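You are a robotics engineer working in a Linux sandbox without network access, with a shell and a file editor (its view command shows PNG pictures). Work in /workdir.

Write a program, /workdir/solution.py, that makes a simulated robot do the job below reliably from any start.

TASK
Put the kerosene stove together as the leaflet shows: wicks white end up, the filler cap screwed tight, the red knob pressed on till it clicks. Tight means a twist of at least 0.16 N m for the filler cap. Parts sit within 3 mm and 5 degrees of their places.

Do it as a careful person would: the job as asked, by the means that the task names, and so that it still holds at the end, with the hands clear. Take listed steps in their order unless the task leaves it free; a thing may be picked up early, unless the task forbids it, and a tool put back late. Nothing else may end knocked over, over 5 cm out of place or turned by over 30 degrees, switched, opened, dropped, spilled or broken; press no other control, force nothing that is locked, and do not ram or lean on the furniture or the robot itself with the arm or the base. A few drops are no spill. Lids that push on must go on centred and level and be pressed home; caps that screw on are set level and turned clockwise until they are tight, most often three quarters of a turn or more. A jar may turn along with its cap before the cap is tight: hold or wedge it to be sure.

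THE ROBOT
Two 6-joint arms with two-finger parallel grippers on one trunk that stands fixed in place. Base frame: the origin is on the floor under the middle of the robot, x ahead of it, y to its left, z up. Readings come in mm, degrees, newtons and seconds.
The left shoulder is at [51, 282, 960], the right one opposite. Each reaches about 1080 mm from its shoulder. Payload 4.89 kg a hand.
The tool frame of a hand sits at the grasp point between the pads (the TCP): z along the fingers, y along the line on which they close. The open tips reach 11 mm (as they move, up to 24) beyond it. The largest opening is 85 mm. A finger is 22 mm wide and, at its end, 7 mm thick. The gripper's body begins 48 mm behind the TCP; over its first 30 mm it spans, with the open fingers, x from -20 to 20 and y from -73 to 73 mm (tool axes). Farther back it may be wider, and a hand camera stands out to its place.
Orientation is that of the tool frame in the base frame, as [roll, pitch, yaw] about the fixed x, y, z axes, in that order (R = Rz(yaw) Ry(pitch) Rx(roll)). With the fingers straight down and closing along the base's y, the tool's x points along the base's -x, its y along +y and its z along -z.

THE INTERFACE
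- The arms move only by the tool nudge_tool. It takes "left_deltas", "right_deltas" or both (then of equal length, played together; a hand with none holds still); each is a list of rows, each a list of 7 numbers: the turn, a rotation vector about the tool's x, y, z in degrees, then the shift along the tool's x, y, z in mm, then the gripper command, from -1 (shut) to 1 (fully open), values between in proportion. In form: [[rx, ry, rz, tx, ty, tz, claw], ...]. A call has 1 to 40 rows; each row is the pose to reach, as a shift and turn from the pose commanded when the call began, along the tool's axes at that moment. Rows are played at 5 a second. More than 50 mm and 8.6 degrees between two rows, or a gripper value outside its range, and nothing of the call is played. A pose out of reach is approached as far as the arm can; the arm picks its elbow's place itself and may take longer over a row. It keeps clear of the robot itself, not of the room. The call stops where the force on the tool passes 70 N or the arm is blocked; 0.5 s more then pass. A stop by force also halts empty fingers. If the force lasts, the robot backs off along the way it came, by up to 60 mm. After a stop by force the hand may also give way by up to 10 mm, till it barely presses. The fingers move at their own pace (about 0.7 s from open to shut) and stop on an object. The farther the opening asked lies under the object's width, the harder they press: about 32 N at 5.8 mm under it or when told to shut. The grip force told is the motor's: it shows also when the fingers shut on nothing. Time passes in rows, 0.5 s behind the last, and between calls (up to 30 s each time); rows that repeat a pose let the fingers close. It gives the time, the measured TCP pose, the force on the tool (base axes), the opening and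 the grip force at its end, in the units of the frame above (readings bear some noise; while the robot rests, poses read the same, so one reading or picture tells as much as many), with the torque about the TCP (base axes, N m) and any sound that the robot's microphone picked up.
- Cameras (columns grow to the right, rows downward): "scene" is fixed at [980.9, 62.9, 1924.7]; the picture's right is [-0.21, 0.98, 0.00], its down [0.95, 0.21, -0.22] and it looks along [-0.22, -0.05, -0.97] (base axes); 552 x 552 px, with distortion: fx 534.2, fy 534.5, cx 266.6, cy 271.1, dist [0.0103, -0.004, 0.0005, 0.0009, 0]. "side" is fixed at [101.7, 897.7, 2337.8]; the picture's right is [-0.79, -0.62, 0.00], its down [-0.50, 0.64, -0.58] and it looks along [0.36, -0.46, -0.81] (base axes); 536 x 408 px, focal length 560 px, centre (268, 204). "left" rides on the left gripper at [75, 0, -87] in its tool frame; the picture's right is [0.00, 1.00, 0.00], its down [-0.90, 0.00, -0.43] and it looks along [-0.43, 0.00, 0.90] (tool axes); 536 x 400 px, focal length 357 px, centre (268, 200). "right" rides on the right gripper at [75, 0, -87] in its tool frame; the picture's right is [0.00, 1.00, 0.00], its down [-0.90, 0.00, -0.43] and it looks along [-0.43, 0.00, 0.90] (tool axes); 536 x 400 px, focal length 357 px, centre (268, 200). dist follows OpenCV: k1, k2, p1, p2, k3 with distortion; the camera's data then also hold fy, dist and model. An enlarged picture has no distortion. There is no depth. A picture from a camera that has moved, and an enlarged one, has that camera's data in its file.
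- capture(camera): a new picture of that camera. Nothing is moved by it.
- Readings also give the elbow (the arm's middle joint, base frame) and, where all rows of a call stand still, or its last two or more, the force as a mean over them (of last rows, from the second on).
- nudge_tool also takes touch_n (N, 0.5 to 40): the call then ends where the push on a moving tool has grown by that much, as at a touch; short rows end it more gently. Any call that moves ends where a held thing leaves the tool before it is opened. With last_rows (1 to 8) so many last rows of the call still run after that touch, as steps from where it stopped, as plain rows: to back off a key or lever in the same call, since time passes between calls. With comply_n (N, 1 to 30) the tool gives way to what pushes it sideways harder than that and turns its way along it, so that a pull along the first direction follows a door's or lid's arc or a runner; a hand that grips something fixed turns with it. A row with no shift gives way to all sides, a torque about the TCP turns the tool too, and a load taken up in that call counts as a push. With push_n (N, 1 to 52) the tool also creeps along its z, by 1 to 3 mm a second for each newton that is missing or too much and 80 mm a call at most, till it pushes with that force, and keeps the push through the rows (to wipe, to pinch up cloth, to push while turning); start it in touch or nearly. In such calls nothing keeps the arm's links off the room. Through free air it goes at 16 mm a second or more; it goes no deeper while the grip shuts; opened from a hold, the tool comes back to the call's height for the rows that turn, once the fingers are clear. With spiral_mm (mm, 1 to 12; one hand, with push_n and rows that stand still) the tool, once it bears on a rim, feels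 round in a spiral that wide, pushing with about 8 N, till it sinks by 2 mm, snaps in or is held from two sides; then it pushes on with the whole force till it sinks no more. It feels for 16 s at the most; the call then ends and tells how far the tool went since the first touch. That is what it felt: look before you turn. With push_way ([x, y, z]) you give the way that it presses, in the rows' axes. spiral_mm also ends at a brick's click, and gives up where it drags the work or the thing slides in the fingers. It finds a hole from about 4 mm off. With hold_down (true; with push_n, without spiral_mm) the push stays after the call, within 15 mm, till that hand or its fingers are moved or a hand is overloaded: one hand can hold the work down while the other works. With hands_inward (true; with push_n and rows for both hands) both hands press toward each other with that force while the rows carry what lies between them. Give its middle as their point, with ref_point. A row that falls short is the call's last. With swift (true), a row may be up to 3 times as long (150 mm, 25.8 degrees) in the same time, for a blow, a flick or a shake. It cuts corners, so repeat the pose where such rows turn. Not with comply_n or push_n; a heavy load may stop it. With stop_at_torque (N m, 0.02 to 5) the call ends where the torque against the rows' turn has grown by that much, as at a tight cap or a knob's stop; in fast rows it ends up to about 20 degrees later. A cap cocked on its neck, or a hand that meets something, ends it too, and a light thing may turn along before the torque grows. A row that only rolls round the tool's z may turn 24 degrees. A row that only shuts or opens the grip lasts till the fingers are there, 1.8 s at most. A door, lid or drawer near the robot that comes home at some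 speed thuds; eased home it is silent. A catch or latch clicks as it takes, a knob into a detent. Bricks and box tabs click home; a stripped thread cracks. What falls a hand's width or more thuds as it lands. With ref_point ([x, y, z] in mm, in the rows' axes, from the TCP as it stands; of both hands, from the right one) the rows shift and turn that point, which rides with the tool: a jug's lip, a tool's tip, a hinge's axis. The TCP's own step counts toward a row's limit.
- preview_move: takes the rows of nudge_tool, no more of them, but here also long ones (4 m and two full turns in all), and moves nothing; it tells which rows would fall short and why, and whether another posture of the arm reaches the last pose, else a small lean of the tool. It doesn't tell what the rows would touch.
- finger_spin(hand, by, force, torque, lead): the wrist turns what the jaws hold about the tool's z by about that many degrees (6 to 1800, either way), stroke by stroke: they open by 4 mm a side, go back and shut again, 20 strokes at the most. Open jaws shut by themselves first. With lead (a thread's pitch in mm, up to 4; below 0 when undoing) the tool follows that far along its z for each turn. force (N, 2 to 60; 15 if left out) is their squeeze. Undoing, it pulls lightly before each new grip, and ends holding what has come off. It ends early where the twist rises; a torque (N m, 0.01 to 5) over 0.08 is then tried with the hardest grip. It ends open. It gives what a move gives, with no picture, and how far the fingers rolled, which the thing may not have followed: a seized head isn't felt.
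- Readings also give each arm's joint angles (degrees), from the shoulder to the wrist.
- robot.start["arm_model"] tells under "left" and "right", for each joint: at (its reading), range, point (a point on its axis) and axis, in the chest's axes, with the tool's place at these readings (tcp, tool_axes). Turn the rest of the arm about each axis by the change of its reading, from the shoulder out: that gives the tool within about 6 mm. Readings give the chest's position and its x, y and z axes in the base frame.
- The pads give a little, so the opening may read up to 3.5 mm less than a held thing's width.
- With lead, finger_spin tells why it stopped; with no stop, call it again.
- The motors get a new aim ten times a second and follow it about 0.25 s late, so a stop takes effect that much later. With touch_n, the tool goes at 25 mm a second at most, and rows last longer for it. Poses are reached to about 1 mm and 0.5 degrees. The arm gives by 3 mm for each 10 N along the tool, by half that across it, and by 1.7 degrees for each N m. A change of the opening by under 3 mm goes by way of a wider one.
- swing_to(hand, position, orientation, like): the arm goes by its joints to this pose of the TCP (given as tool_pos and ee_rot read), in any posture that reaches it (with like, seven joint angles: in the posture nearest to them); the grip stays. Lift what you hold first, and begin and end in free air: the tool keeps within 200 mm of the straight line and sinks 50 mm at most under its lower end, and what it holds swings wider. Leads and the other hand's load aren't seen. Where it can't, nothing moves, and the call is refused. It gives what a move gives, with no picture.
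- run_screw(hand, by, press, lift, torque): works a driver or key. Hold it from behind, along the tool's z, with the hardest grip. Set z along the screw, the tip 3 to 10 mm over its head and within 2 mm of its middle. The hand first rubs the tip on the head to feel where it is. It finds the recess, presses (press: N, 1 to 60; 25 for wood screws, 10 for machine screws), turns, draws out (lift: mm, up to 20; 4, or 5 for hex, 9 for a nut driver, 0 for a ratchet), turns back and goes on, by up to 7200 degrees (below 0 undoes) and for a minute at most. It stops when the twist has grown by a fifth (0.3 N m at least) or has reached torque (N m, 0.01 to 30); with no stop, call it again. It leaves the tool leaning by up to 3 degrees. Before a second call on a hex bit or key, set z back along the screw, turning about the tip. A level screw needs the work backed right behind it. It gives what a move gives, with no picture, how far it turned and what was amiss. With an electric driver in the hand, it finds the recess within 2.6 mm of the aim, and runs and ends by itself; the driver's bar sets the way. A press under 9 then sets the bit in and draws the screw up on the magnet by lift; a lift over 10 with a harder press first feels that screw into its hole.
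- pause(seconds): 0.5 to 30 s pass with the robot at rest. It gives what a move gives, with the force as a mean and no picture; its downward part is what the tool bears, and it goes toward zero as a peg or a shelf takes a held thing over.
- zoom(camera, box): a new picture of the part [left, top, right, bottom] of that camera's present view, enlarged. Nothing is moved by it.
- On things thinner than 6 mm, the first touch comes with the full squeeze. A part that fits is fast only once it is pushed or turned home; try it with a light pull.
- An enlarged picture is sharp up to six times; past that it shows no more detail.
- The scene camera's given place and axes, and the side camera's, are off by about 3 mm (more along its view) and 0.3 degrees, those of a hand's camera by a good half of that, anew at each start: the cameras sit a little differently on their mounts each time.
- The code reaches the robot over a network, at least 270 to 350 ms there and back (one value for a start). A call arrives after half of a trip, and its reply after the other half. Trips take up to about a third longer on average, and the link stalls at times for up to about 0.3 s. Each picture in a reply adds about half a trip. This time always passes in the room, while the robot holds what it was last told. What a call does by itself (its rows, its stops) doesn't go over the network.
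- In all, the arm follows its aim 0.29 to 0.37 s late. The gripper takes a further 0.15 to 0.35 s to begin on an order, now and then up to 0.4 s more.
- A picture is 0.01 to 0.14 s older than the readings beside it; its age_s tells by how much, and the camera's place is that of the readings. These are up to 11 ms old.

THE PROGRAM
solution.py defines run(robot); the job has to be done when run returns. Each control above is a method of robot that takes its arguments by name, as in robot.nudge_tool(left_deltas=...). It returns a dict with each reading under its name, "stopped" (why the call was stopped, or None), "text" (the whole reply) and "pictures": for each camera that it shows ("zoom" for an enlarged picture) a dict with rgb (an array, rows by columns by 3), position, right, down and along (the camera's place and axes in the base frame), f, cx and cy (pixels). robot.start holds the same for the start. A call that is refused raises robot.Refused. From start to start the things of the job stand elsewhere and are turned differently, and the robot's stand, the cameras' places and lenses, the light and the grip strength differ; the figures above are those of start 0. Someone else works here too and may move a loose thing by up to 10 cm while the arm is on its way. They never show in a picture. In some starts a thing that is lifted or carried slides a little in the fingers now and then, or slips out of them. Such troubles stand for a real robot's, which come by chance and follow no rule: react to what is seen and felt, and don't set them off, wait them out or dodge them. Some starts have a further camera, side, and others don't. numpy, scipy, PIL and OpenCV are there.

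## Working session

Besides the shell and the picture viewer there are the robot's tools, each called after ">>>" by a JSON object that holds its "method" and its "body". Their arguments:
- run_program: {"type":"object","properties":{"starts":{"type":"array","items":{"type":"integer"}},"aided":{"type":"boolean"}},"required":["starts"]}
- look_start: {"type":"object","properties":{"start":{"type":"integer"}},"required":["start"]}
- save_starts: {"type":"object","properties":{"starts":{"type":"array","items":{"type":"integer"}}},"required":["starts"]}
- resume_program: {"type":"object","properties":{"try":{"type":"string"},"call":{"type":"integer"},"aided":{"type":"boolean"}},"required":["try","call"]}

Start 0 reads:
time_s: 0.0
left_tool_pos: [617.9, 249.5, 1032.6]
left_ee_rot: [180.0, 0.0, 180.0]
left_force: [-0.1, -0.7, -0.7]
left_torque: [0.01, -0.04, -0.01]
left_finger_gap: 85.4
left_grip_force: 0.0
left_joint angles: [3.7, 12.1, 0.0, 92.9, 105.0, 90.0, 3.7]
left_elbow: [149.5, 406.4, 1375.9]
right_tool_pos: [536.1, -344.6, 1074.4]
right_ee_rot: [180.0, 0.0, -180.0]
right_force: [-0.5, 0.3, 0.6]
right_torque: [0.04, 0.0, -0.01]
right_finger_gap: 85.2
right_grip_force: 0.1
right_joint angles: [-7.2, -3.1, 0.0, 103.1, 100.0, 90.0, -7.1]
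right_elbow: [35.8, -411.4, 1382.1]
chest position: [-0.2, -0.1, 959.9]
chest axes: [[1.0, 0.0, 0.0], [0.0, 1.0, 0.0], [0.0, 0.0, 1.0]]
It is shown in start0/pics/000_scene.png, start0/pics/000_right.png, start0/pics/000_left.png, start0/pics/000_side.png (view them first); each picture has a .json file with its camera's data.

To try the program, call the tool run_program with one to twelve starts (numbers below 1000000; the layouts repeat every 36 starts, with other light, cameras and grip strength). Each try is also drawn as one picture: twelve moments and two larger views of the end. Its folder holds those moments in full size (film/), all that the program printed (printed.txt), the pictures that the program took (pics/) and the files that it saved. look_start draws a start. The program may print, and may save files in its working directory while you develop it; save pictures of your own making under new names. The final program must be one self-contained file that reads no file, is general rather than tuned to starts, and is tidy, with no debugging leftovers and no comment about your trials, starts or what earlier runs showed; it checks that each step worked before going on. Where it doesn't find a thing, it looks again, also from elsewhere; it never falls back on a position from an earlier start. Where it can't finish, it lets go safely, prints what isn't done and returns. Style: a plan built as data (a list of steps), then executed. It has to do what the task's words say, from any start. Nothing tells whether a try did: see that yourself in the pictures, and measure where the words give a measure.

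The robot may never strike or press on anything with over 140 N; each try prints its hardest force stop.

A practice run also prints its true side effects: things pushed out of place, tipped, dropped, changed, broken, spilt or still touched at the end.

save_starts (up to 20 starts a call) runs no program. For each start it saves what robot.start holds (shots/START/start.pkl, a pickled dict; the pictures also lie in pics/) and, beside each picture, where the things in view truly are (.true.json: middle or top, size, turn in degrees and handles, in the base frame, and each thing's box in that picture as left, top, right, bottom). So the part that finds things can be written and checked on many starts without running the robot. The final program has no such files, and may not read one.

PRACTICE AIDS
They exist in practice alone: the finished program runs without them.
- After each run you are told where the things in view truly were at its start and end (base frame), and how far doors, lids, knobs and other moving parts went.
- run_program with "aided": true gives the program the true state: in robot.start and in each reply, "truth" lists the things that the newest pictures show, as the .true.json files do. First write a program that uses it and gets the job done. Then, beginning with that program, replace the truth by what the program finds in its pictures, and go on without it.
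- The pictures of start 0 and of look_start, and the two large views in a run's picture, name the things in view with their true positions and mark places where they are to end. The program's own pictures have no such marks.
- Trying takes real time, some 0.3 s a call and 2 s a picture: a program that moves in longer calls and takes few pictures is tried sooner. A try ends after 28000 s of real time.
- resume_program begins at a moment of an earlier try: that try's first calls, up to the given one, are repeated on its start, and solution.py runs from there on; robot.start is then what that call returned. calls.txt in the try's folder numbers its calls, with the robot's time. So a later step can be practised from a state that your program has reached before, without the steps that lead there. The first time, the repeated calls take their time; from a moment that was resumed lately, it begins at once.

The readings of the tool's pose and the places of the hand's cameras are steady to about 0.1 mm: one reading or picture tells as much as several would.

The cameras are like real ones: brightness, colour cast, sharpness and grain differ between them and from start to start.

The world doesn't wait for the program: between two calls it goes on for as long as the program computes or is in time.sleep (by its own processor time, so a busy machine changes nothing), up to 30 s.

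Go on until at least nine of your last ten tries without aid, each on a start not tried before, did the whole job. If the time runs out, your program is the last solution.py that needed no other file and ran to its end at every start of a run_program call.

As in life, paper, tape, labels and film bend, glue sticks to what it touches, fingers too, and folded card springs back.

```bash
cd /workdir; ls -laR . | head -50; cat start0/pics/*.json; nproc; python3 -V
```

```text
.:
total 16
drwxr-xr-x  4 agent agent 4096 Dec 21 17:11 .
drwxr-xr-x 22 root  root  4096 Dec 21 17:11 ..
drwxr-xr-x  2 agent agent 4096 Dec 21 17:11 pics
drwxr-xr-x  3 agent agent 4096 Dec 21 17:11 start0

./pics:
total 8
drwxr-xr-x 2 agent agent 4096 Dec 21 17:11 .
drwxr-xr-x 4 agent agent 4096 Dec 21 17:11 ..

./start0:
total 12
drwxr-xr-x 3 agent agent 4096 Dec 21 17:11 .
drwxr-xr-x 4 agent agent 4096 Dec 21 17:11 ..
drwxr-xr-x 2 agent agent 4096 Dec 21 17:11 pics

./start0/pics:
total 1184
drwxr-xr-x 2 agent agent   4096 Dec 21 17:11 .
drwxr-xr-x 3 agent agent   4096 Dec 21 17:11 ..
-rw-r--r-- 1 agent agent    193 Jan  1  1970 000_left.json
-rw-r--r-- 1 agent agent 246571 Jan  1  1970 000_left.png
-rw-r--r-- 1 agent agent    192 Jan  1  1970 000_right.json
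-rw-r--r-- 1 agent agent 255157 Jan  1  1970 000_right.png
-rw-r--r-- 1 agent agent    270 Jan  1  1970 000_scene.json
-rw-r--r-- 1 agent agent 378807 Jan  1  1970 000_scene.png
-rw-r--r-- 1 agent agent    196 Jan  1  1970 000_side.json
-rw-r--r-- 1 agent agent 296772 Jan  1  1970 000_side.png
{"position": [543.6, 248.3, 1119.9], "right": [-0.0006, 1.0, 0.0002], "down": [0.9022, 0.0005, 0.4313], "along": [0.4313, 0.0004, -0.9022], "f": 357.4, "cx": 268.0, "cy": 200.0, "age_s": 0.097}{"position": [461.8, -344.7, 1160.4], "right": [-0.0002, 1.0, -0.0001], "down": [0.9023, 0.0002, 0.4312], "along": [0.4312, 0.0, -0.9023], "f": 357.4, "cx": 268.0, "cy": 200.0, "age_s": 0.106}{"position": [980.9, 62.9, 1924.7], "right": [-0.213, 0.977, 0.0], "down": [0.9521, 0.2076, -0.2243], "along": [-0.2192, -0.0478, -0.9745], "f": 534.2, "cx": 266.6, "cy": 271.1, "fy": 534.5, "dist": [0.0103, -0.004, 0.0005, 0.0009, 0], "model": "radial", "age_s": 0.109}{"position": [101.7, 897.7, 2337.8], "right": [-0.7873, -0.6166, 0.0], "down": [-0.501, 0.6398, -0.5828], "along": [0.3594, -0.4589, -0.8126], "f": 560.5, "cx": 268.0, "cy": 204.0, "age_s": 0.123}2
Python 3.13.15
```

View /workdir/start0/pics/000_scene.png

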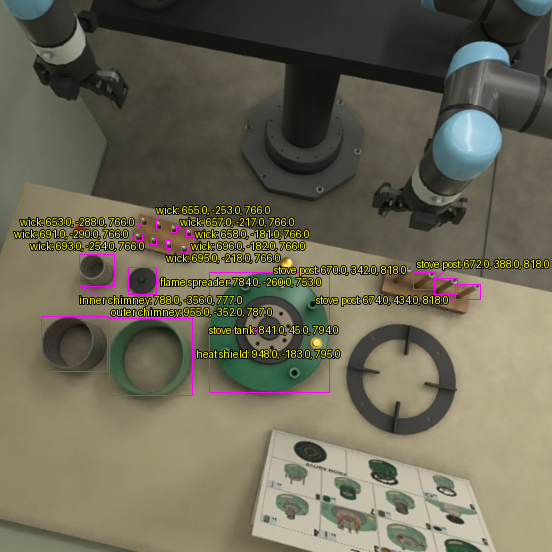

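View /workdir/start0/pics/000_right.png

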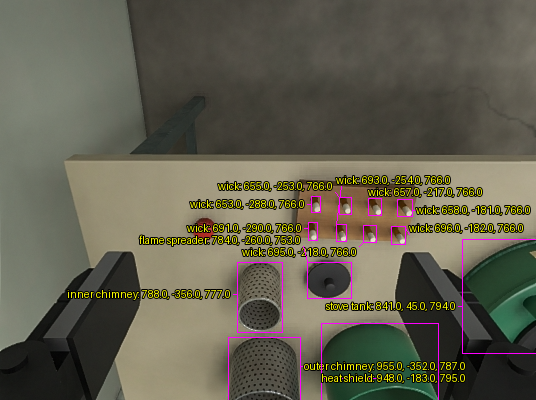

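View /workdir/start0/pics/000_left.png

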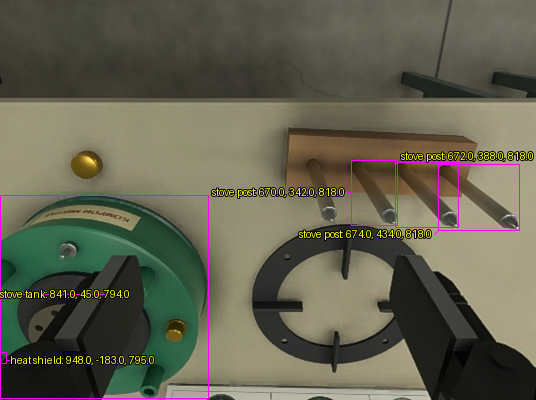

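View /workdir/start0/pics/000_side.png

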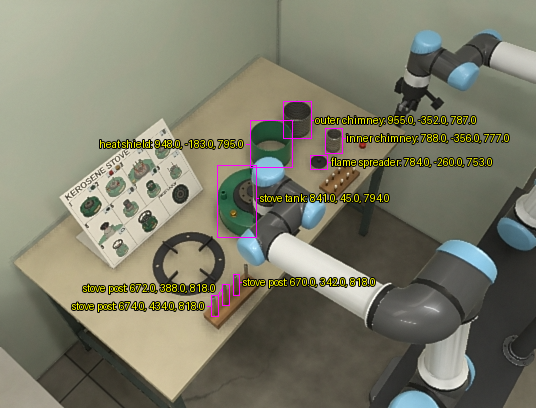

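>>> {"method": "save_starts", "body": {"starts": [0,1,2,3,4,5,6,7,8,9,10,11,12,13,14,15,16,17,18,19]}}

```text
shots/0: start.pkl, pics/000_scene.true.json, pics/000_right.true.json, pics/000_left.true.json, pics/000_side.true.json
shots/1: start.pkl, pics/000_scene.true.json, pics/000_right.true.json, pics/000_left.true.json, pics/000_side.true.json
shots/2: start.pkl, pics/000_scene.true.json, pics/000_right.true.json, pics/000_left.true.json, pics/000_side.true.json
shots/3: start.pkl, pics/000_scene.true.json, pics/000_right.true.json, pics/000_left.true.json, pics/000_side.true.json
shots/4: start.pkl, pics/000_scene.true.json, pics/000_right.true.json, pics/000_left.true.json, pics/000_side.true.json
shots/5: start.pkl, pics/000_scene.true.json, pics/000_right.true.json, pics/000_left.true.json, pics/000_side.true.json
shots/6: start.pkl, pics/000_scene.true.json, pics/000_right.true.json, pics/000_left.true.json, pics/000_side.true.json
shots/7: start.pkl, pics/000_scene.true.json, pics/000_right.true.json, pics/000_left.true.json, pics/000_side.true.json
shots/8: start.pkl, pics/000_scene.true.json, pics/000_right.true.json, pics/000_left.true.json, pics/000_side.true.json
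shots/9: start.pkl, pics/000_scene.true.json, pics/000_right.true.json, pics/000_left.true.json, pics/000_side.true.json
shots/10: start.pkl, pics/000_scene.true.json, pics/000_right.true.json, pics/000_left.true.json, pics/000_side.true.json
shots/11: start.pkl, pics/000_scene.true.json, pics/000_right.true.json, pics/000_left.true.json, pics/000_side.true.json
shots/12: start.pkl, pics/000_scene.true.json, pics/000_right.true.json, pics/000_left.true.json, pics/000_side.true.json
shots/13: start.pkl, pics/000_scene.true.json, pics/000_right.true.json, pics/000_left.true.json, pics/000_side.true.json
shots/14: start.pkl, pics/000_scene.true.json, pics/000_right.true.json, pics/000_left.true.json, pics/000_side.true.json
shots/15: start.pkl, pics/000_scene.true.json, pics/000_right.true.json, pics/000_left.true.json, pics/000_side.true.json
shots/16: start.pkl, pics/000_scene.true.json, pics/000_right.true.json, pics/000_left.true.json, pics/000_side.true.json
shots/17: start.pkl, pics/000_scene.true.json, pics/000_right.true.json, pics/000_left.true.json, pics/000_side.true.json
shots/18: start.pkl, pics/000_scene.true.json, pics/000_right.true.json, pics/000_left.true.json, pics/000_side.true.json
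shots/19: start.pkl, pics/000_scene.true.json, pics/000_right.true.json, pics/000_left.true.json, pics/000_side.true.json
```

```bash
cd /workdir; ls -R shots | head -30; cat shots/0/pics/*scene.true.json
```

```text
shots:
0
1
10
11
12
13
14
15
16
17
18
19
2
3
4
5
6
7
8
9

shots/0:
pics
start.pkl

shots/0/pics:
000_left.json
000_left.png
000_left.true.json
{"time_s": 0.0, "things": [{"name": "stove tank", "centre": [841.0, 45.0, 794.0], "size": [248.0, 248.0, 108.0], "yaw": -93.0, "tilt": 0, "foot_top_z": [740.0, 848.0], "box": [209, 272, 329, 392]}, {"name": "wick", "centre": [658.0, -181.0, 766.0], "size": [8.0, 8.0, 42.0], "yaw": -93.0, "tilt": 0, "foot_top_z": [745.0, 787.0], "box": [186, 229, 191, 236]}, {"name": "wick", "centre": [657.0, -217.0, 766.0], "size": [8.0, 8.0, 42.0], "yaw": -93.0, "tilt": 0, "foot_top_z": [745.0, 787.0], "box": [171, 225, 176, 232]}, {"name": "wick", "centre": [655.0, -253.0, 766.0], "size": [8.0, 8.0, 42.0], "yaw": -93.0, "tilt": 0, "foot_top_z": [745.0, 787.0], "box": [156, 221, 161, 229]}, {"name": "wick", "centre": [653.0, -288.0, 766.0], "size": [8.0, 8.0, 42.0], "yaw": -93.0, "tilt": 0, "foot_top_z": [745.0, 787.0], "box": [141, 217, 147, 225]}, {"name": "wick", "centre": [696.0, -182.0, 766.0], "size": [8.0, 8.0, 42.0], "yaw": -93.0, "tilt": 0, "foot_top_z": [745.0, 787.0], "box": [181, 245, 187, 252]}, {"name": "wick", "centre": [695.0, -218.0, 766.0], "size": [8.0, 8.0, 42.0], "yaw": -93.0, "tilt": 0, "foot_top_z": [745.0, 787.0], "box": [166, 240, 171, 248]}, {"name": "wick", "centre": [693.0, -254.0, 766.0], "size": [8.0, 8.0, 42.0], "yaw": -93.0, "tilt": 0, "foot_top_z": [745.0, 787.0], "box": [151, 237, 156, 244]}, {"name": "wick", "centre": [691.0, -290.0, 766.0], "size": [8.0, 8.0, 42.0], "yaw": -93.0, "tilt": 0, "foot_top_z":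 [745.0, 787.0], "box": [135, 233, 142, 240]}, {"name": "inner chimney", "centre": [788.0, -356.0, 777.0], "size": [56.0, 56.0, 75.0], "yaw": 46.0, "tilt": 0, "foot_top_z": [740.0, 815.0], "box": [79, 254, 114, 286]}, {"name": "outer chimney", "centre": [955.0, -352.0, 787.0], "size": [106.0, 106.0, 95.0], "yaw": -153.0, "tilt": 0, "foot_top_z": [740.0, 835.0], "box": [41, 316, 107, 371]}, {"name": "heat shield", "centre": [948.0, -183.0, 795.0], "size": [151.0, 151.0, 110.0], "yaw": -88.0, "tilt": 0, "foot_top_z": [740.0, 850.0], "box": [109, 318, 192, 395]}, {"name": "flame spreader", "centre": [784.0, -260.0, 753.0], "size": [62.0, 62.0, 27.0], "yaw": -93.0, "tilt": 0, "foot_top_z": [740.0, 767.0], "box": [128, 267, 156, 294]}, {"name": "stove post", "centre": [674.0, 434.0, 818.0], "size": [12.0, 12.0, 146.0], "yaw": -93.0, "tilt": 0, "foot_top_z": [745.0, 891.0], "box": [455, 284, 480, 299]}, {"name": "stove post", "centre": [672.0, 388.0, 818.0], "size": [12.0, 12.0, 146.0], "yaw": -93.0, "tilt": 0, "foot_top_z": [745.0, 891.0], "box": [434, 278, 457, 294]}, {"name": "stove post", "centre": [670.0, 342.0, 818.0], "size": [12.0, 12.0, 146.0], "yaw": -93.0, "tilt": 0, "foot_top_z": [745.0, 891.0], "box": [413, 272, 435, 289]}]}
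```

```bash
cd /workdir; cat > show_truth.py <<'E'
import json,glob,sys,pickle
for s in range(20):
    d={}
    for f in glob.glob(f'shots/{s}/pics/*.true.json'):
        for t in json.load(open(f))['things']:
            d[(t['name'],tuple(t['centre']))]=t
    print('start',s)
    for k in sorted(d):
        t=d[k]
        if t['name'] in('wick',) and s>0: continue
        print('  ',t['name'],t['centre'],t['size'],t['yaw'],t['tilt'],t['foot_top_z'],{a:b for a,b in t.items() if a not in('name','centre','size','yaw','tilt','foot_top_z','box')})
E
python3 show_truth.py | head -120
python3 -c "
import pickle
d=pickle.load(open('shots/0/start.pkl','rb'))
for k,v in d.items():
    print(k, v if k!='pictures' else {a:list(b) for a,b in v.items()})
"
cat > solution.py <<'E'
def run(robot):
    robot.zoom(camera="scene", box=[240,410,500,552])
    robot.zoom(camera="side", box=[50,110,210,270])
    robot.zoom(camera="scene", box=[200,250,350,400])
E
```

```text
start 0
   flame spreader [784.0, -260.0, 753.0] [62.0, 62.0, 27.0] -93.0 0 [740.0, 767.0] {}
   heat shield [948.0, -183.0, 795.0] [151.0, 151.0, 110.0] -88.0 0 [740.0, 850.0] {}
   inner chimney [788.0, -356.0, 777.0] [56.0, 56.0, 75.0] 46.0 0 [740.0, 815.0] {}
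   outer chimney [955.0, -352.0, 787.0] [106.0, 106.0, 95.0] -153.0 0 [740.0, 835.0] {}
   stove post [670.0, 342.0, 818.0] [12.0, 12.0, 146.0] -93.0 0 [745.0, 891.0] {}
   stove post [672.0, 388.0, 818.0] [12.0, 12.0, 146.0] -93.0 0 [745.0, 891.0] {}
   stove post [674.0, 434.0, 818.0] [12.0, 12.0, 146.0] -93.0 0 [745.0, 891.0] {}
   stove tank [841.0, 45.0, 794.0] [248.0, 248.0, 108.0] -93.0 0 [740.0, 848.0] {}
   wick [653.0, -288.0, 766.0] [8.0, 8.0, 42.0] -93.0 0 [745.0, 787.0] {}
   wick [655.0, -253.0, 766.0] [8.0, 8.0, 42.0] -93.0 0 [745.0, 787.0] {}
   wick [657.0, -217.0, 766.0] [8.0, 8.0, 42.0] -93.0 0 [745.0, 787.0] {}
   wick [658.0, -181.0, 766.0] [8.0, 8.0, 42.0] -93.0 0 [745.0, 787.0] {}
   wick [691.0, -290.0, 766.0] [8.0, 8.0, 42.0] -93.0 0 [745.0, 787.0] {}
   wick [693.0, -254.0, 766.0] [8.0, 8.0, 42.0] -93.0 0 [745.0, 787.0] {}
   wick [695.0, -218.0, 766.0] [8.0, 8.0, 42.0] -93.0 0 [745.0, 787.0] {}
   wick [696.0, -182.0, 766.0] [8.0, 8.0, 42.0] -93.0 0 [745.0, 787.0] {}
start 1
   flame spreader [751.0, -566.0, 753.0] [62.0, 62.0, 27.0] 49.0 0 [740.0, 767.0] {}
   heat shield [958.0, -278.0, 795.0] [151.0, 151.0, 110.0] 3.0 0 [740.0, 850.0] {}
   inner chimney [962.0, -462.0, 777.0] [56.0, 56.0, 75.0] 164.0 0 [740.0, 815.0] {}
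   outer chimney [1075.0, -463.0, 787.0] [106.0, 106.0, 95.0] -171.0 0 [740.0, 835.0] {}
   stove post [722.0, 216.0, 818.0] [12.0, 12.0, 146.0] -93.0 0 [745.0, 891.0] {}
   stove post [724.0, 262.0, 818.0] [12.0, 12.0, 146.0] -93.0 0 [745.0, 891.0] {}
   stove post [726.0, 308.0, 818.0] [12.0, 12.0, 146.0] -93.0 0 [745.0, 891.0] {}
   stove tank [900.0, -50.0, 794.0] [248.0, 248.0, 108.0] -90.0 0 [740.0, 848.0] {}
start 2
   flame spreader [850.0, -265.0, 753.0] [62.0, 62.0, 27.0] -89.0 0 [740.0, 767.0] {}
   heat shield [978.0, -251.0, 795.0] [151.0, 151.0, 110.0] -85.0 0 [740.0, 850.0] {}
   inner chimney [869.0, -467.0, 777.0] [56.0, 56.0, 75.0] 122.0 0 [740.0, 815.0] {}
   outer chimney [1066.0, -461.0, 787.0] [106.0, 106.0, 95.0] -163.0 0 [740.0, 835.0] {}
   stove post [722.0, 304.0, 818.0] [12.0, 12.0, 146.0] -90.0 0 [745.0, 891.0] {}
   stove post [723.0, 350.0, 818.0] [12.0, 12.0, 146.0] -90.0 0 [745.0, 891.0] {}
   stove post [723.0, 396.0, 818.0] [12.0, 12.0, 146.0] -90.0 0 [745.0, 891.0] {}
   stove tank [871.0, -9.0, 794.0] [248.0, 248.0, 108.0] -88.0 0 [740.0, 848.0] {}
start 3
   flame spreader [807.0, -312.0, 753.0] [62.0, 62.0, 27.0] -85.0 0 [740.0, 767.0] {}
   heat shield [962.0, -333.0, 795.0] [151.0, 151.0, 110.0] -18.0 0 [740.0, 850.0] {}
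   inner chimney [816.0, -592.0, 777.0] [56.0, 56.0, 75.0] 171.0 0 [740.0, 815.0] {}
   outer chimney [937.0, -519.0, 787.0] [106.0, 106.0, 95.0] 56.0 0 [740.0, 835.0] {}
   stove post [686.0, 267.0, 818.0] [12.0, 12.0, 146.0] -98.0 0 [745.0, 891.0] {}
   stove post [692.0, 313.0, 818.0] [12.0, 12.0, 146.0] -98.0 0 [745.0, 891.0] {}
   stove post [699.0, 358.0, 818.0] [12.0, 12.0, 146.0] -98.0 0 [745.0, 891.0] {}
   stove tank [865.0, -25.0, 794.0] [248.0, 248.0, 108.0] 113.0 0 [740.0, 848.0] {}
start 4
   flame spreader [803.0, -308.0, 753.0] [62.0, 62.0, 27.0] -109.0 0 [740.0, 767.0] {}
   heat shield [964.0, -269.0, 795.0] [151.0, 151.0, 110.0] -78.0 0 [740.0, 850.0] {}
   inner chimney [739.0, -402.0, 777.0] [56.0, 56.0, 75.0] -102.0 0 [740.0, 815.0] {}
   outer chimney [982.0, -447.0, 787.0] [106.0, 106.0, 95.0] -111.0 0 [740.0, 835.0] {}
   stove post [664.0, 281.0, 818.0] [12.0, 12.0, 146.0] -95.0 0 [745.0, 891.0] {}
   stove post [668.0, 327.0, 818.0] [12.0, 12.0, 146.0] -95.0 0 [745.0, 891.0] {}
   stove post [672.0, 372.0, 818.0] [12.0, 12.0, 146.0] -95.0 0 [745.0, 891.0] {}
   stove tank [840.0, 18.0, 794.0] [248.0, 248.0, 108.0] -62.0 0 [740.0, 848.0] {}
start 5
   flame spreader [872.0, -296.0, 753.0] [62.0, 62.0, 27.0] -19.0 0 [740.0, 767.0] {}
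   heat shield [858.0, -144.0, 795.0] [151.0, 151.0, 110.0] -74.0 0 [740.0, 850.0] {}
   inner chimney [893.0, -408.0, 777.0] [56.0, 56.0, 75.0] -177.0 0 [740.0, 815.0] {}
   outer chimney [1061.0, -283.0, 787.0] [106.0, 106.0, 95.0] 3.0 0 [740.0, 835.0] {}
   stove post [696.0, 475.0, 818.0] [12.0, 12.0, 146.0] -88.0 0 [745.0, 891.0] {}
   stove post [697.0, 429.0, 818.0] [12.0, 12.0, 146.0] -88.0 0 [745.0, 891.0] {}
   stove post [698.0, 383.0, 818.0] [12.0, 12.0, 146.0] -88.0 0 [745.0, 891.0] {}
   stove tank [806.0, 94.0, 794.0] [248.0, 248.0, 108.0] -92.0 0 [740.0, 848.0] {}
start 6
   flame spreader [834.0, -199.0, 753.0] [62.0, 62.0, 27.0] -104.0 0 [740.0, 767.0] {}
   heat shield [960.0, -182.0, 795.0] [151.0, 151.0, 110.0] -90.0 0 [740.0, 850.0] {}
   inner chimney [883.0, -417.0, 777.0] [56.0, 56.0, 75.0] 173.0 0 [740.0, 815.0] {}
   outer chimney [1028.0, -386.0, 787.0] [106.0, 106.0, 95.0] 176.0 0 [740.0, 835.0] {}
   stove post [726.0, 378.0, 818.0] [12.0, 12.0, 146.0] -103.0 0 [745.0, 891.0] {}
   stove post [736.0, 423.0, 818.0] [12.0, 12.0, 146.0] -103.0 0 [745.0, 891.0] {}
   stove post [746.0, 468.0, 818.0] [12.0, 12.0, 146.0] -103.0 0 [745.0, 891.0] {}
   stove tank [908.0, 39.0, 794.0] [248.0, 248.0, 108.0] -91.0 0 [740.0, 848.0] {}
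start 7
   flame spreader [697.0, -307.0, 753.0] [62.0, 62.0, 27.0] -77.0 0 [740.0, 767.0] {}
   heat shield [923.0, -130.0, 795.0] [151.0, 151.0, 110.0] -100.0 0 [740.0, 850.0] {}
   inner chimney [825.0, -276.0, 777.0] [56.0, 56.0, 75.0] -122.0 0 [740.0, 815.0] {}
   outer chimney [996.0, -299.0, 787.0] [106.0, 106.0, 95.0] -5.0 0 [740.0, 835.0] {}
   stove post [675.0, 312.0, 818.0] [12.0, 12.0, 146.0] -97.0 0 [745.0, 891.0] {}
   stove post [681.0, 358.0, 818.0] [12.0, 12.0, 146.0] -97.0 0 [745.0, 891.0] {}
   stove post [686.0, 403.0, 818.0] [12.0, 12.0, 146.0] -97.0 0 [745.0, 891.0] {}
   stove tank [882.0, 119.0, 794.0] [248.0, 248.0, 108.0] -98.0 0 [740.0, 848.0] {}
start 8
   flame spreader [679.0, -362.0, 753.0] [62.0, 62.0, 27.0] 112.0 0 [740.0, 767.0] {}
   heat shield [989.0, -108.0, 795.0] [151.0, 151.0, 110.0] 15.0 0 [740.0, 850.0] {}
   inner chimney [774.0, -318.0, 777.0] [56.0, 56.0, 75.0] -68.0 0 [740.0, 815.0] {}
   outer chimney [982.0, -316.0, 787.0] [106.0, 106.0, 95.0] -152.0 0 [740.0, 835.0] {}
   stove post [688.0, 465.0, 818.0] [12.0, 12.0, 146.0] -94.0 0 [745.0, 891.0] {}
   stove post [692.0, 511.0, 818.0] [12.0, 12.0, 146.0] -94.0 0 [745.0, 891.0] {}
   stove post [695.0, 557.0, 818.0] [12.0, 12.0, 146.0] -94.0 0 [745.0, 891.0] {}
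   stove tank [931.0, 171.0, 794.0] [248.0, 248.0, 108.0] 179.0 0 [740.0, 848.0] {}
start 9
   flame spreader [774.0, -278.0, 753.0] [62.0, 62.0, 27.0] -114.0 0 [740.0, 767.0] {}
   heat shield [941.0, -171.0, 795.0] [151.0, 151.0, 110.0] -77.0 0 [740.0, 850.0] {}
   inner chimney [652.0, -294.0, 777.0] [56.0, 56.0, 75.0] 28.0 0 [740.0, 815.0] {}
   outer chimney [833.0, -417.0, 787.0] [106.0, 106.0, 95.0] -68.0 0 [740.0, 835.0] {}
   stove post [675.0, 462.0, 818.0] [12.0, 12.0, 146.0] -88.0 0 [745.0, 891.0] {}
   stove post [676.0, 416.0, 818.0] [12.0, 12.0, 146.0] -88.0 0 [745.0, 891.0] {}
   stove post [678.0, 370.0, 818.0] [12.0, 12.0, 146.0] -88.0 0 [745.0, 891.0] {}
   stove tank [854.0, 89.0, 794.0] [248.0, 248.0, 108.0] -91.0 0 [740.0, 848.0] {}
start 10
   flame spreader [821.0, -245.0, 753.0] [62.0, 62.0, 27.0] 164.0 0 [740.0, 767.0] {}
   heat shield [956.0, -304.0, 795.0] [151.0, 151.0, 110.0] -91.0 0 [740.0, 850.0] {}
   inner chimney [823.0, -404.0, 777.0] [56.0, 56.0, 75.0] 109.0 0 [740.0, 815.0] {}
   outer chimney [953.0, -496.0, 787.0] [106.0, 106.0, 95.0] -84.0 0 [740.0, 835.0] {}
   stove post [692.0, 274.0, 818.0] [12.0, 12.0, 146.0] -89.0 0 [745.0, 891.0] {}
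   stove post [692.0, 320.0, 818.0] [12.0, 12.0, 146.0] -89.0 0 [745.0, 891.0] {}
   stove post [693.0, 228.0, 818.0] [12.0, 12.0, 146.0] -89.0 0 [745.0, 891.0] {}
   stove tank [835.0, -44.0, 794.0] [248.0, 248.0, 108.0] -98.0 0 [740.0, 848.0] {}
start 11
   flame spreader [721.0, -93.0, 753.0] [62.0, 62.0, 27.0] -102.0 0 [740.0, 767.0] {}
   heat shield [1046.0, -194.0, 795.0] [151.0, 151.0, 110.0] -86.0 0 [740.0, 850.0] {}
   inner chimney [876.0, -309.0, 777.0] [56.0, 56.0, 75.0] -70.0 0 [740.0, 815.0] {}
   outer chimney [1019.0, -370.0, 787.0] [106.0, 106.0, 95.0] 10.0 0 [740.0, 835.0] {}
   stove post [716.0, 316.0, 818.0] [12.0, 12.0, 146.0] -95.0 0 [745.0, 891.0] {}
   stove post [720.0, 362.0, 818.0] [12.0, 12.0, 146.0] -95.0 0 [745.0, 891.0] {}
   stove post [724.0, 407.0, 818.0] [12.0, 12.0, 146.0] -95.0 0 [745.0, 891.0] {}
   stove tank [900.0, 50.0, 794.0] [248.0, 248.0, 108.0] -90.0 0 [740.0, 848.0] {}
start 12
   flame spreader [811.0, -347.0, 753.0] [62.0, 62.0, 27.0] -171.0 0 [740.0, 767.0] {}
   heat shield [910.0, -182.0, 795.0] [151.0, 151.0, 110.0] -90.0 0 [740.0, 850.0] {}
   inner chimney [780.0, -467.0, 777.0] [56.0, 56.0, 75.0] 101.0 0 [740.0, 815.0] {}
stopped None
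text time_s: 0.0
left_tool_pos: [617.9, 249.5, 1032.6]
left_ee_rot: [180.0, 0.0, 180.0]
left_force: [-0.1, -0.7, -0.7]
left_torque: [0.01, -0.04, -0.01]
left_finger_gap: 85.4
left_grip_force: 0.0
left_joint angles: [3.7, 12.1, 0.0, 92.9, 105.0, 90.0, 3.7]
left_elbow: [149.5, 406.4, 1375.9]
right_tool_pos: [536.1, -344.6, 1074.4]
right_ee_rot: [180.0, 0.0, -180.0]
right_force: [-0.5, 0.3, 0.6]
right_torque: [0.04, 0.0, -0.01]
right_finger_gap: 85.2
right_grip_force: 0.1
right_joint angles: [-7.2, -3.1, 0.0, 103.1, 100.0, 90.0, -7.1]
right_elbow: [35.8, -411.4, 1382.1]
chest position: [-0.2, -0.1, 959.9]
chest axes: [[1.0, 0.0, 0.0], [0.0, 1.0, 0.0], [0.0, 0.0, 1.0]]
time_s 0.0
left_tool_pos [617.9, 249.5, 1032.6]
left_ee_rot [180.0, 0.0, 180.0]
left_force [-0.1, -0.7, -0.7]
left_torque [0.01, -0.04, -0.01]
left_finger_gap 85.4
left_grip_force 0.0
left_joint angles [3.7, 12.1, 0.0, 92.9, 105.0, 90.0, 3.7]
left_elbow [149.5, 406.4, 1375.9]
right_tool_pos [536.1, -344.6, 1074.4]
right_ee_rot [180.0, 0.0, -180.0]
right_force [-0.5, 0.3, 0.6]
right_torque [0.04, 0.0, -0.01]
right_finger_gap 85.2
right_grip_force 0.1
right_joint angles [-7.2, -3.1, 0.0, 103.1, 100.0, 90.0, -7.1]
right_elbow [35.8, -411.4, 1382.1]
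chest position [-0.2, -0.1, 959.9]
chest axes [[1.0, 0.0, 0.0], [0.0, 1.0, 0.0], [0.0, 0.0, 1.0]]
pictures {'scene': ['position', 'right', 'down', 'along', 'f', 'cx', 'cy', 'fy', 'dist', 'model', 'age_s', 'rgb'], 'right': ['position', 'right', 'down', 'along', 'f', 'cx', 'cy', 'age_s', 'rgb'], 'left': ['position', 'right', 'down', 'along', 'f', 'cx', 'cy', 'age_s', 'rgb'], 'side': ['position', 'right', 'down', 'along', 'f', 'cx', 'cy', 'age_s', 'rgb']}
arm_model {'left': {'at': [3.71, 12.06, 0.0, 92.89, 104.96, 89.98, 3.72], 'range': [[-170.0, 170.0], [-95.0, 112.0], [0.0, 0.0], [2.0, 164.0], [-66.0, 273.0], [-170.0, 170.0], [-175.0, 175.0]], 'point': [[60.0, 420.0, 0.0], [51.1, 282.3, 0.0], [51.1, 282.3, 0.0], [148.1, 407.3, 415.6], [526.1, 382.8, 314.5], [517.9, 256.0, 314.5], [617.7, 249.5, 214.6]], 'axis': [[0.0, 0.0, -1.0], [0.0647, 0.9979, 0.0], [0.0, 0.0, 0.0], [0.0647, 0.9979, 0.0], [-0.0647, -0.9979, 0.0], [0.9979, -0.0647, 0.0002], [-0.0002, 0.0003, 1.0]], 'slides': [False, False, False, False, False, False, False], 'tcp': [617.7, 249.5, 72.5], 'tool_axes': [[-1.0, -0.0002, -0.0002], [-0.0002, 1.0, -0.0003], [0.0002, -0.0003, -1.0]]}, 'right': {'at': [-7.15, -3.08, 0.0, 103.06, 99.99, 90.0, -7.15], 'range': [[-170.0, 170.0], [-95.0, 112.0], [0.0, 0.0], [2.0, 164.0], [-66.0, 273.0], [-170.0, 170.0], [-175.0, 175.0]], 'point': [[60.0, -420.0, 0.0], [77.2, -283.1, 0.0], [77.2, -283.1, 0.0], [38.2, -410.2, 424.4], [421.3, -458.3, 356.4], [437.1, -332.3, 356.4], [536.3, -344.7, 256.4]], 'axis': [[0.0, 0.0, 1.0], [0.1245, 0.9922, 0.0], [0.0, 0.0, 0.0], [0.1245, 0.9922, 0.0], [-0.1245, -0.9922, 0.0], [-0.9922, 0.1245, -0.0001], [0.0001, -0.0001, -1.0]], 'slides': [False, False, False, False, False, False, False], 'tcp': [536.3, -344.7, 114.4], 'tool_axes': [[-1.0, 0.0001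, -0.0001], [0.0001, 1.0, -0.0001], [0.0001, -0.0001, -1.0]]}}
```

>>> {"method": "run_program", "body": {"starts": [0], "aided": true}}

```text
start 0: the program ran to its end; ended at 2 s after 3 calls; force stops 0; side effects: none; picture: runs/002_start0/film.png
truly, at the start (base frame, mm): stove tank middle [841.0, 45.0, 794.0], turned -93.0 degrees; wick middle [658.0, -181.0, 766.0], turned -93.0 degrees; wick middle [657.0, -217.0, 766.0], turned -93.0 degrees; wick middle [655.0, -253.0, 766.0], turned -93.0 degrees; wick middle [653.0, -288.0, 766.0], turned -93.0 degrees; wick middle [696.0, -182.0, 766.0], turned -93.0 degrees; wick middle [695.0, -218.0, 766.0], turned -93.0 degrees; wick middle [693.0, -254.0, 766.0], turned -93.0 degrees; wick middle [691.0, -290.0, 766.0], turned -93.0 degrees; inner chimney middle [788.0, -356.0, 777.0], turned 46.0 degrees; outer chimney middle [955.0, -352.0, 787.0], turned -153.0 degrees; heat shield middle [948.0, -183.0, 795.0], turned -88.0 degrees; flame spreader middle [784.0, -260.0, 753.0], turned -93.0 degrees; stove post middle [674.0, 434.0, 818.0], turned -93.0 degrees; stove post middle [672.0, 388.0, 818.0], turned -93.0 degrees; stove post middle [670.0, 342.0, 818.0], turned -93.0 degrees
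truly, at the end (base frame, mm): stove tank middle [841.0, 45.0, 794.0], turned -93.0 degrees; wick middle [658.0, -181.0, 766.0], turned -93.0 degrees; wick middle [657.0, -217.0, 766.0], turned -93.0 degrees; wick middle [655.0, -253.0, 766.0], turned -93.0 degrees; wick middle [653.0, -288.0, 766.0], turned -93.0 degrees; wick middle [696.0, -182.0, 766.0], turned -93.0 degrees; wick middle [695.0, -218.0, 766.0], turned -93.0 degrees; wick middle [693.0, -254.0, 766.0], turned -93.0 degrees; wick middle [691.0, -290.0, 766.0], turned -93.0 degrees; inner chimney middle [788.0, -356.0, 777.0], turned 46.0 degrees; outer chimney middle [955.0, -352.0, 787.0], turned -153.0 degrees; heat shield middle [948.0, -183.0, 795.0], turned -88.0 degrees; flame spreader middle [784.0, -260.0, 753.0], turned -93.0 degrees; stove post middle [674.0, 434.0, 818.0], turned -93.0 degrees; stove post middle [672.0, 388.0, 818.0], turned -93.0 degrees; stove post middle [670.0, 342.0, 818.0], turned -93.0 degrees
```

```bash
cd /workdir; ls -R runs | head -40; cat runs/002_start0/calls.txt
```

```text
runs:
002_start0

runs/002_start0:
calls.txt
film
film.png
pics
printed.txt
solution.py

runs/002_start0/film:
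00_0s.png
01_0s.png
02_0s.png
03_0s.png
04_0s.png
05_0s.png
06_2s.png
07_2s.png
08_2s.png
09_2s.png
10_2s.png
11_2s.png

runs/002_start0/pics:
000_left.json
000_left.png
000_right.json
000_right.png
000_scene.json
000_scene.png
000_side.json
000_side.png
001_zoom.json
001_zoom.png
002_zoom.json
002_zoom.png
003_zoom.json
003_zoom.png
1 0.2 s zoom
2 0.8 s zoom
3 1.4 s zoom
```

View /workdir/runs/002_start0/film.png

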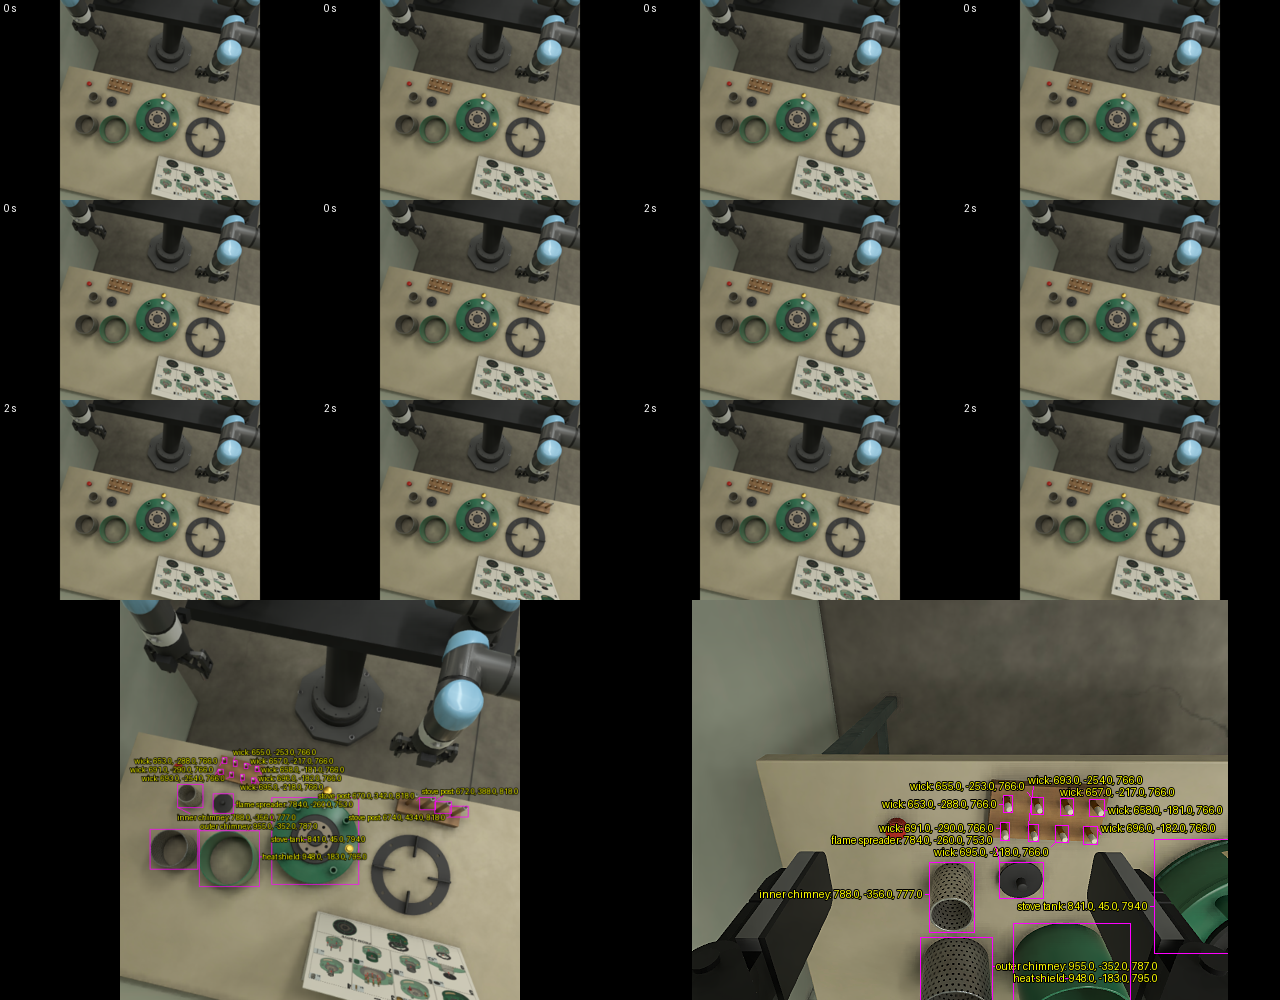

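View /workdir/runs/002_start0/pics/001_zoom.png

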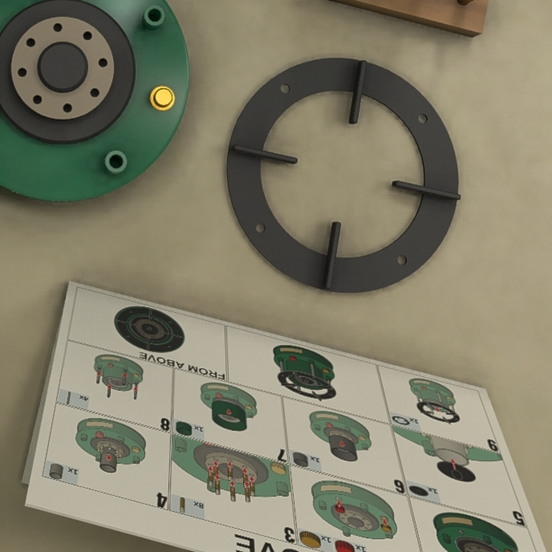

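View /workdir/runs/002_start0/pics/002_zoom.png

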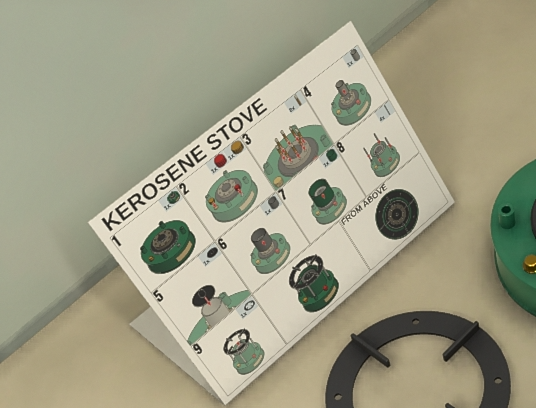

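View /workdir/runs/002_start0/pics/003_zoom.png

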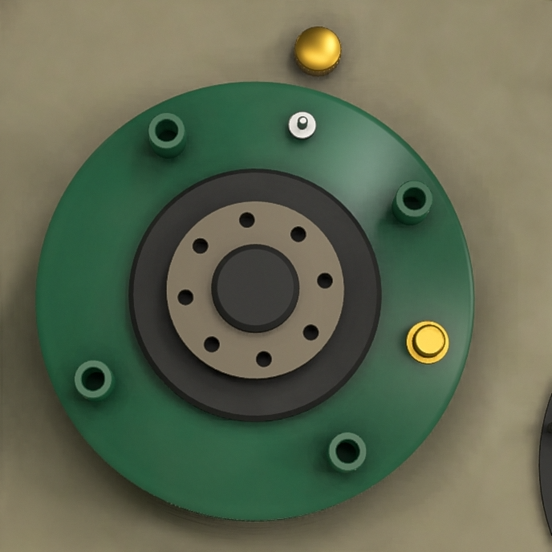

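```bash
cd /workdir; cat runs/002_start0/pics/00[123]*.json; python3 -c "
from PIL import Image
import glob
for f in sorted(glob.glob('runs/002_start0/pics/*.png')): print(f, Image.open(f).size)"
```

```text
{"position": [980.9, 62.9, 1924.7], "right": [-0.213, 0.977, 0.0], "down": [0.9521, 0.2076, -0.2243], "along": [-0.2192, -0.0478, -0.9745], "f": 1137.9, "cx": 56.7, "cy": -54.7, "age_s": 0.093}{"position": [101.7, 897.7, 2337.8], "right": [-0.7873, -0.6166, 0.0], "down": [-0.501, 0.6398, -0.5828], "along": [0.3594, -0.4589, -0.8126], "f": 1429.2, "cx": 619.9, "cy": 239.7, "age_s": 0.125}{"position": [980.9, 62.9, 1924.7], "right": [-0.213, 0.977, 0.0], "down": [0.9521, 0.2076, -0.2243], "along": [-0.2192, -0.0478, -0.9745], "f": 1965.6, "cx": 245.2, "cy": 77.9, "age_s": 0.092}runs/002_start0/pics/000_left.png (536, 400)
runs/002_start0/pics/000_right.png (536, 400)
runs/002_start0/pics/000_scene.png (552, 552)
runs/002_start0/pics/000_side.png (536, 408)
runs/002_start0/pics/001_zoom.png (552, 552)
runs/002_start0/pics/002_zoom.png (536, 408)
runs/002_start0/pics/003_zoom.png (552, 552)
```

```bash
cd /workdir; cat > solution.py <<'E'
def run(robot):
    for b in ([80,150,150,203],[120,130,190,183],[90,195,160,248],[140,165,210,218],[100,220,170,273]):
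        robot.zoom(camera="side", box=b)
    robot.zoom(camera="side", box=[260,95,390,195])
    robot.zoom(camera="side", box=[150,215,290,325])
    robot.zoom(camera="right", box=[180,170,360,305])
    robot.zoom(camera="right", box=[290,170,420,267])
    robot.zoom(camera="left", box=[30,130,220,272])
    robot.zoom(camera="left", box=[290,120,536,304])
    robot.zoom(camera="left", box=[100,280,260,400])
E
python3 - <<'E'
from PIL import Image
ims=[Image.open(f'/workdir/shots/{s}/pics/000_scene.png') for s in range(20)]
for k in range(2):
    W=Image.new('RGB',(552*4,552*3))
    for i,im in enumerate(ims[k*12:k*12+12]): W.paste(im,((i%4)*552,(i//4)*552))
    W.save(f'/workdir/pics/all{k}.png')
print([im.size for im in ims])
E
```

```text
[(552, 552), (552, 552), (552, 552), (552, 552), (552, 552), (552, 552), (552, 552), (552, 552), (552, 552), (552, 552), (552, 552), (552, 552), (552, 552), (552, 552), (552, 552), (552, 552), (552, 552), (552, 552), (552, 552), (552, 552)]
```

>>> {"method": "run_program", "body": {"starts": [0]}}

```text
start 0: the program ran to its end; ended at 7 s after 12 calls; force stops 0; side effects: none; picture: runs/003_start0/film.png
truly, at the start (base frame, mm): stove tank middle [841.0, 45.0, 794.0], turned -93.0 degrees; wick middle [658.0, -181.0, 766.0], turned -93.0 degrees; wick middle [657.0, -217.0, 766.0], turned -93.0 degrees; wick middle [655.0, -253.0, 766.0], turned -93.0 degrees; wick middle [653.0, -288.0, 766.0], turned -93.0 degrees; wick middle [696.0, -182.0, 766.0], turned -93.0 degrees; wick middle [695.0, -218.0, 766.0], turned -93.0 degrees; wick middle [693.0, -254.0, 766.0], turned -93.0 degrees; wick middle [691.0, -290.0, 766.0], turned -93.0 degrees; inner chimney middle [788.0, -356.0, 777.0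], turned 46.0 degrees; outer chimney middle [955.0, -352.0, 787.0], turned -153.0 degrees; heat shield middle [948.0, -183.0, 795.0], turned -88.0 degrees; flame spreader middle [784.0, -260.0, 753.0], turned -93.0 degrees; stove post middle [674.0, 434.0, 818.0], turned -93.0 degrees; stove post middle [672.0, 388.0, 818.0], turned -93.0 degrees; stove post middle [670.0, 342.0, 818.0], turned -93.0 degrees
truly, at the end (base frame, mm): stove tank middle [841.0, 45.0, 794.0], turned -93.0 degrees; wick middle [658.0, -181.0, 766.0], turned -93.0 degrees; wick middle [657.0, -217.0, 766.0], turned -93.0 degrees; wick middle [655.0, -253.0, 766.0], turned -93.0 degrees; wick middle [653.0, -288.0, 766.0], turned -93.0 degrees; wick middle [696.0, -182.0, 766.0], turned -93.0 degrees; wick middle [695.0, -218.0, 766.0], turned -93.0 degrees; wick middle [693.0, -254.0, 766.0], turned -93.0 degrees; wick middle [691.0, -290.0, 766.0], turned -93.0 degrees; inner chimney middle [788.0, -356.0, 777.0], turned 46.0 degrees; outer chimney middle [955.0, -352.0, 787.0], turned -153.0 degrees; heat shield middle [948.0, -183.0, 795.0], turned -88.0 degrees; flame spreader middle [784.0, -260.0, 753.0], turned -93.0 degrees; stove post middle [674.0, 434.0, 818.0], turned -93.0 degrees; stove post middle [672.0, 388.0, 818.0], turned -93.0 degrees; stove post middle [670.0, 342.0, 818.0], turned -93.0 degrees
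```

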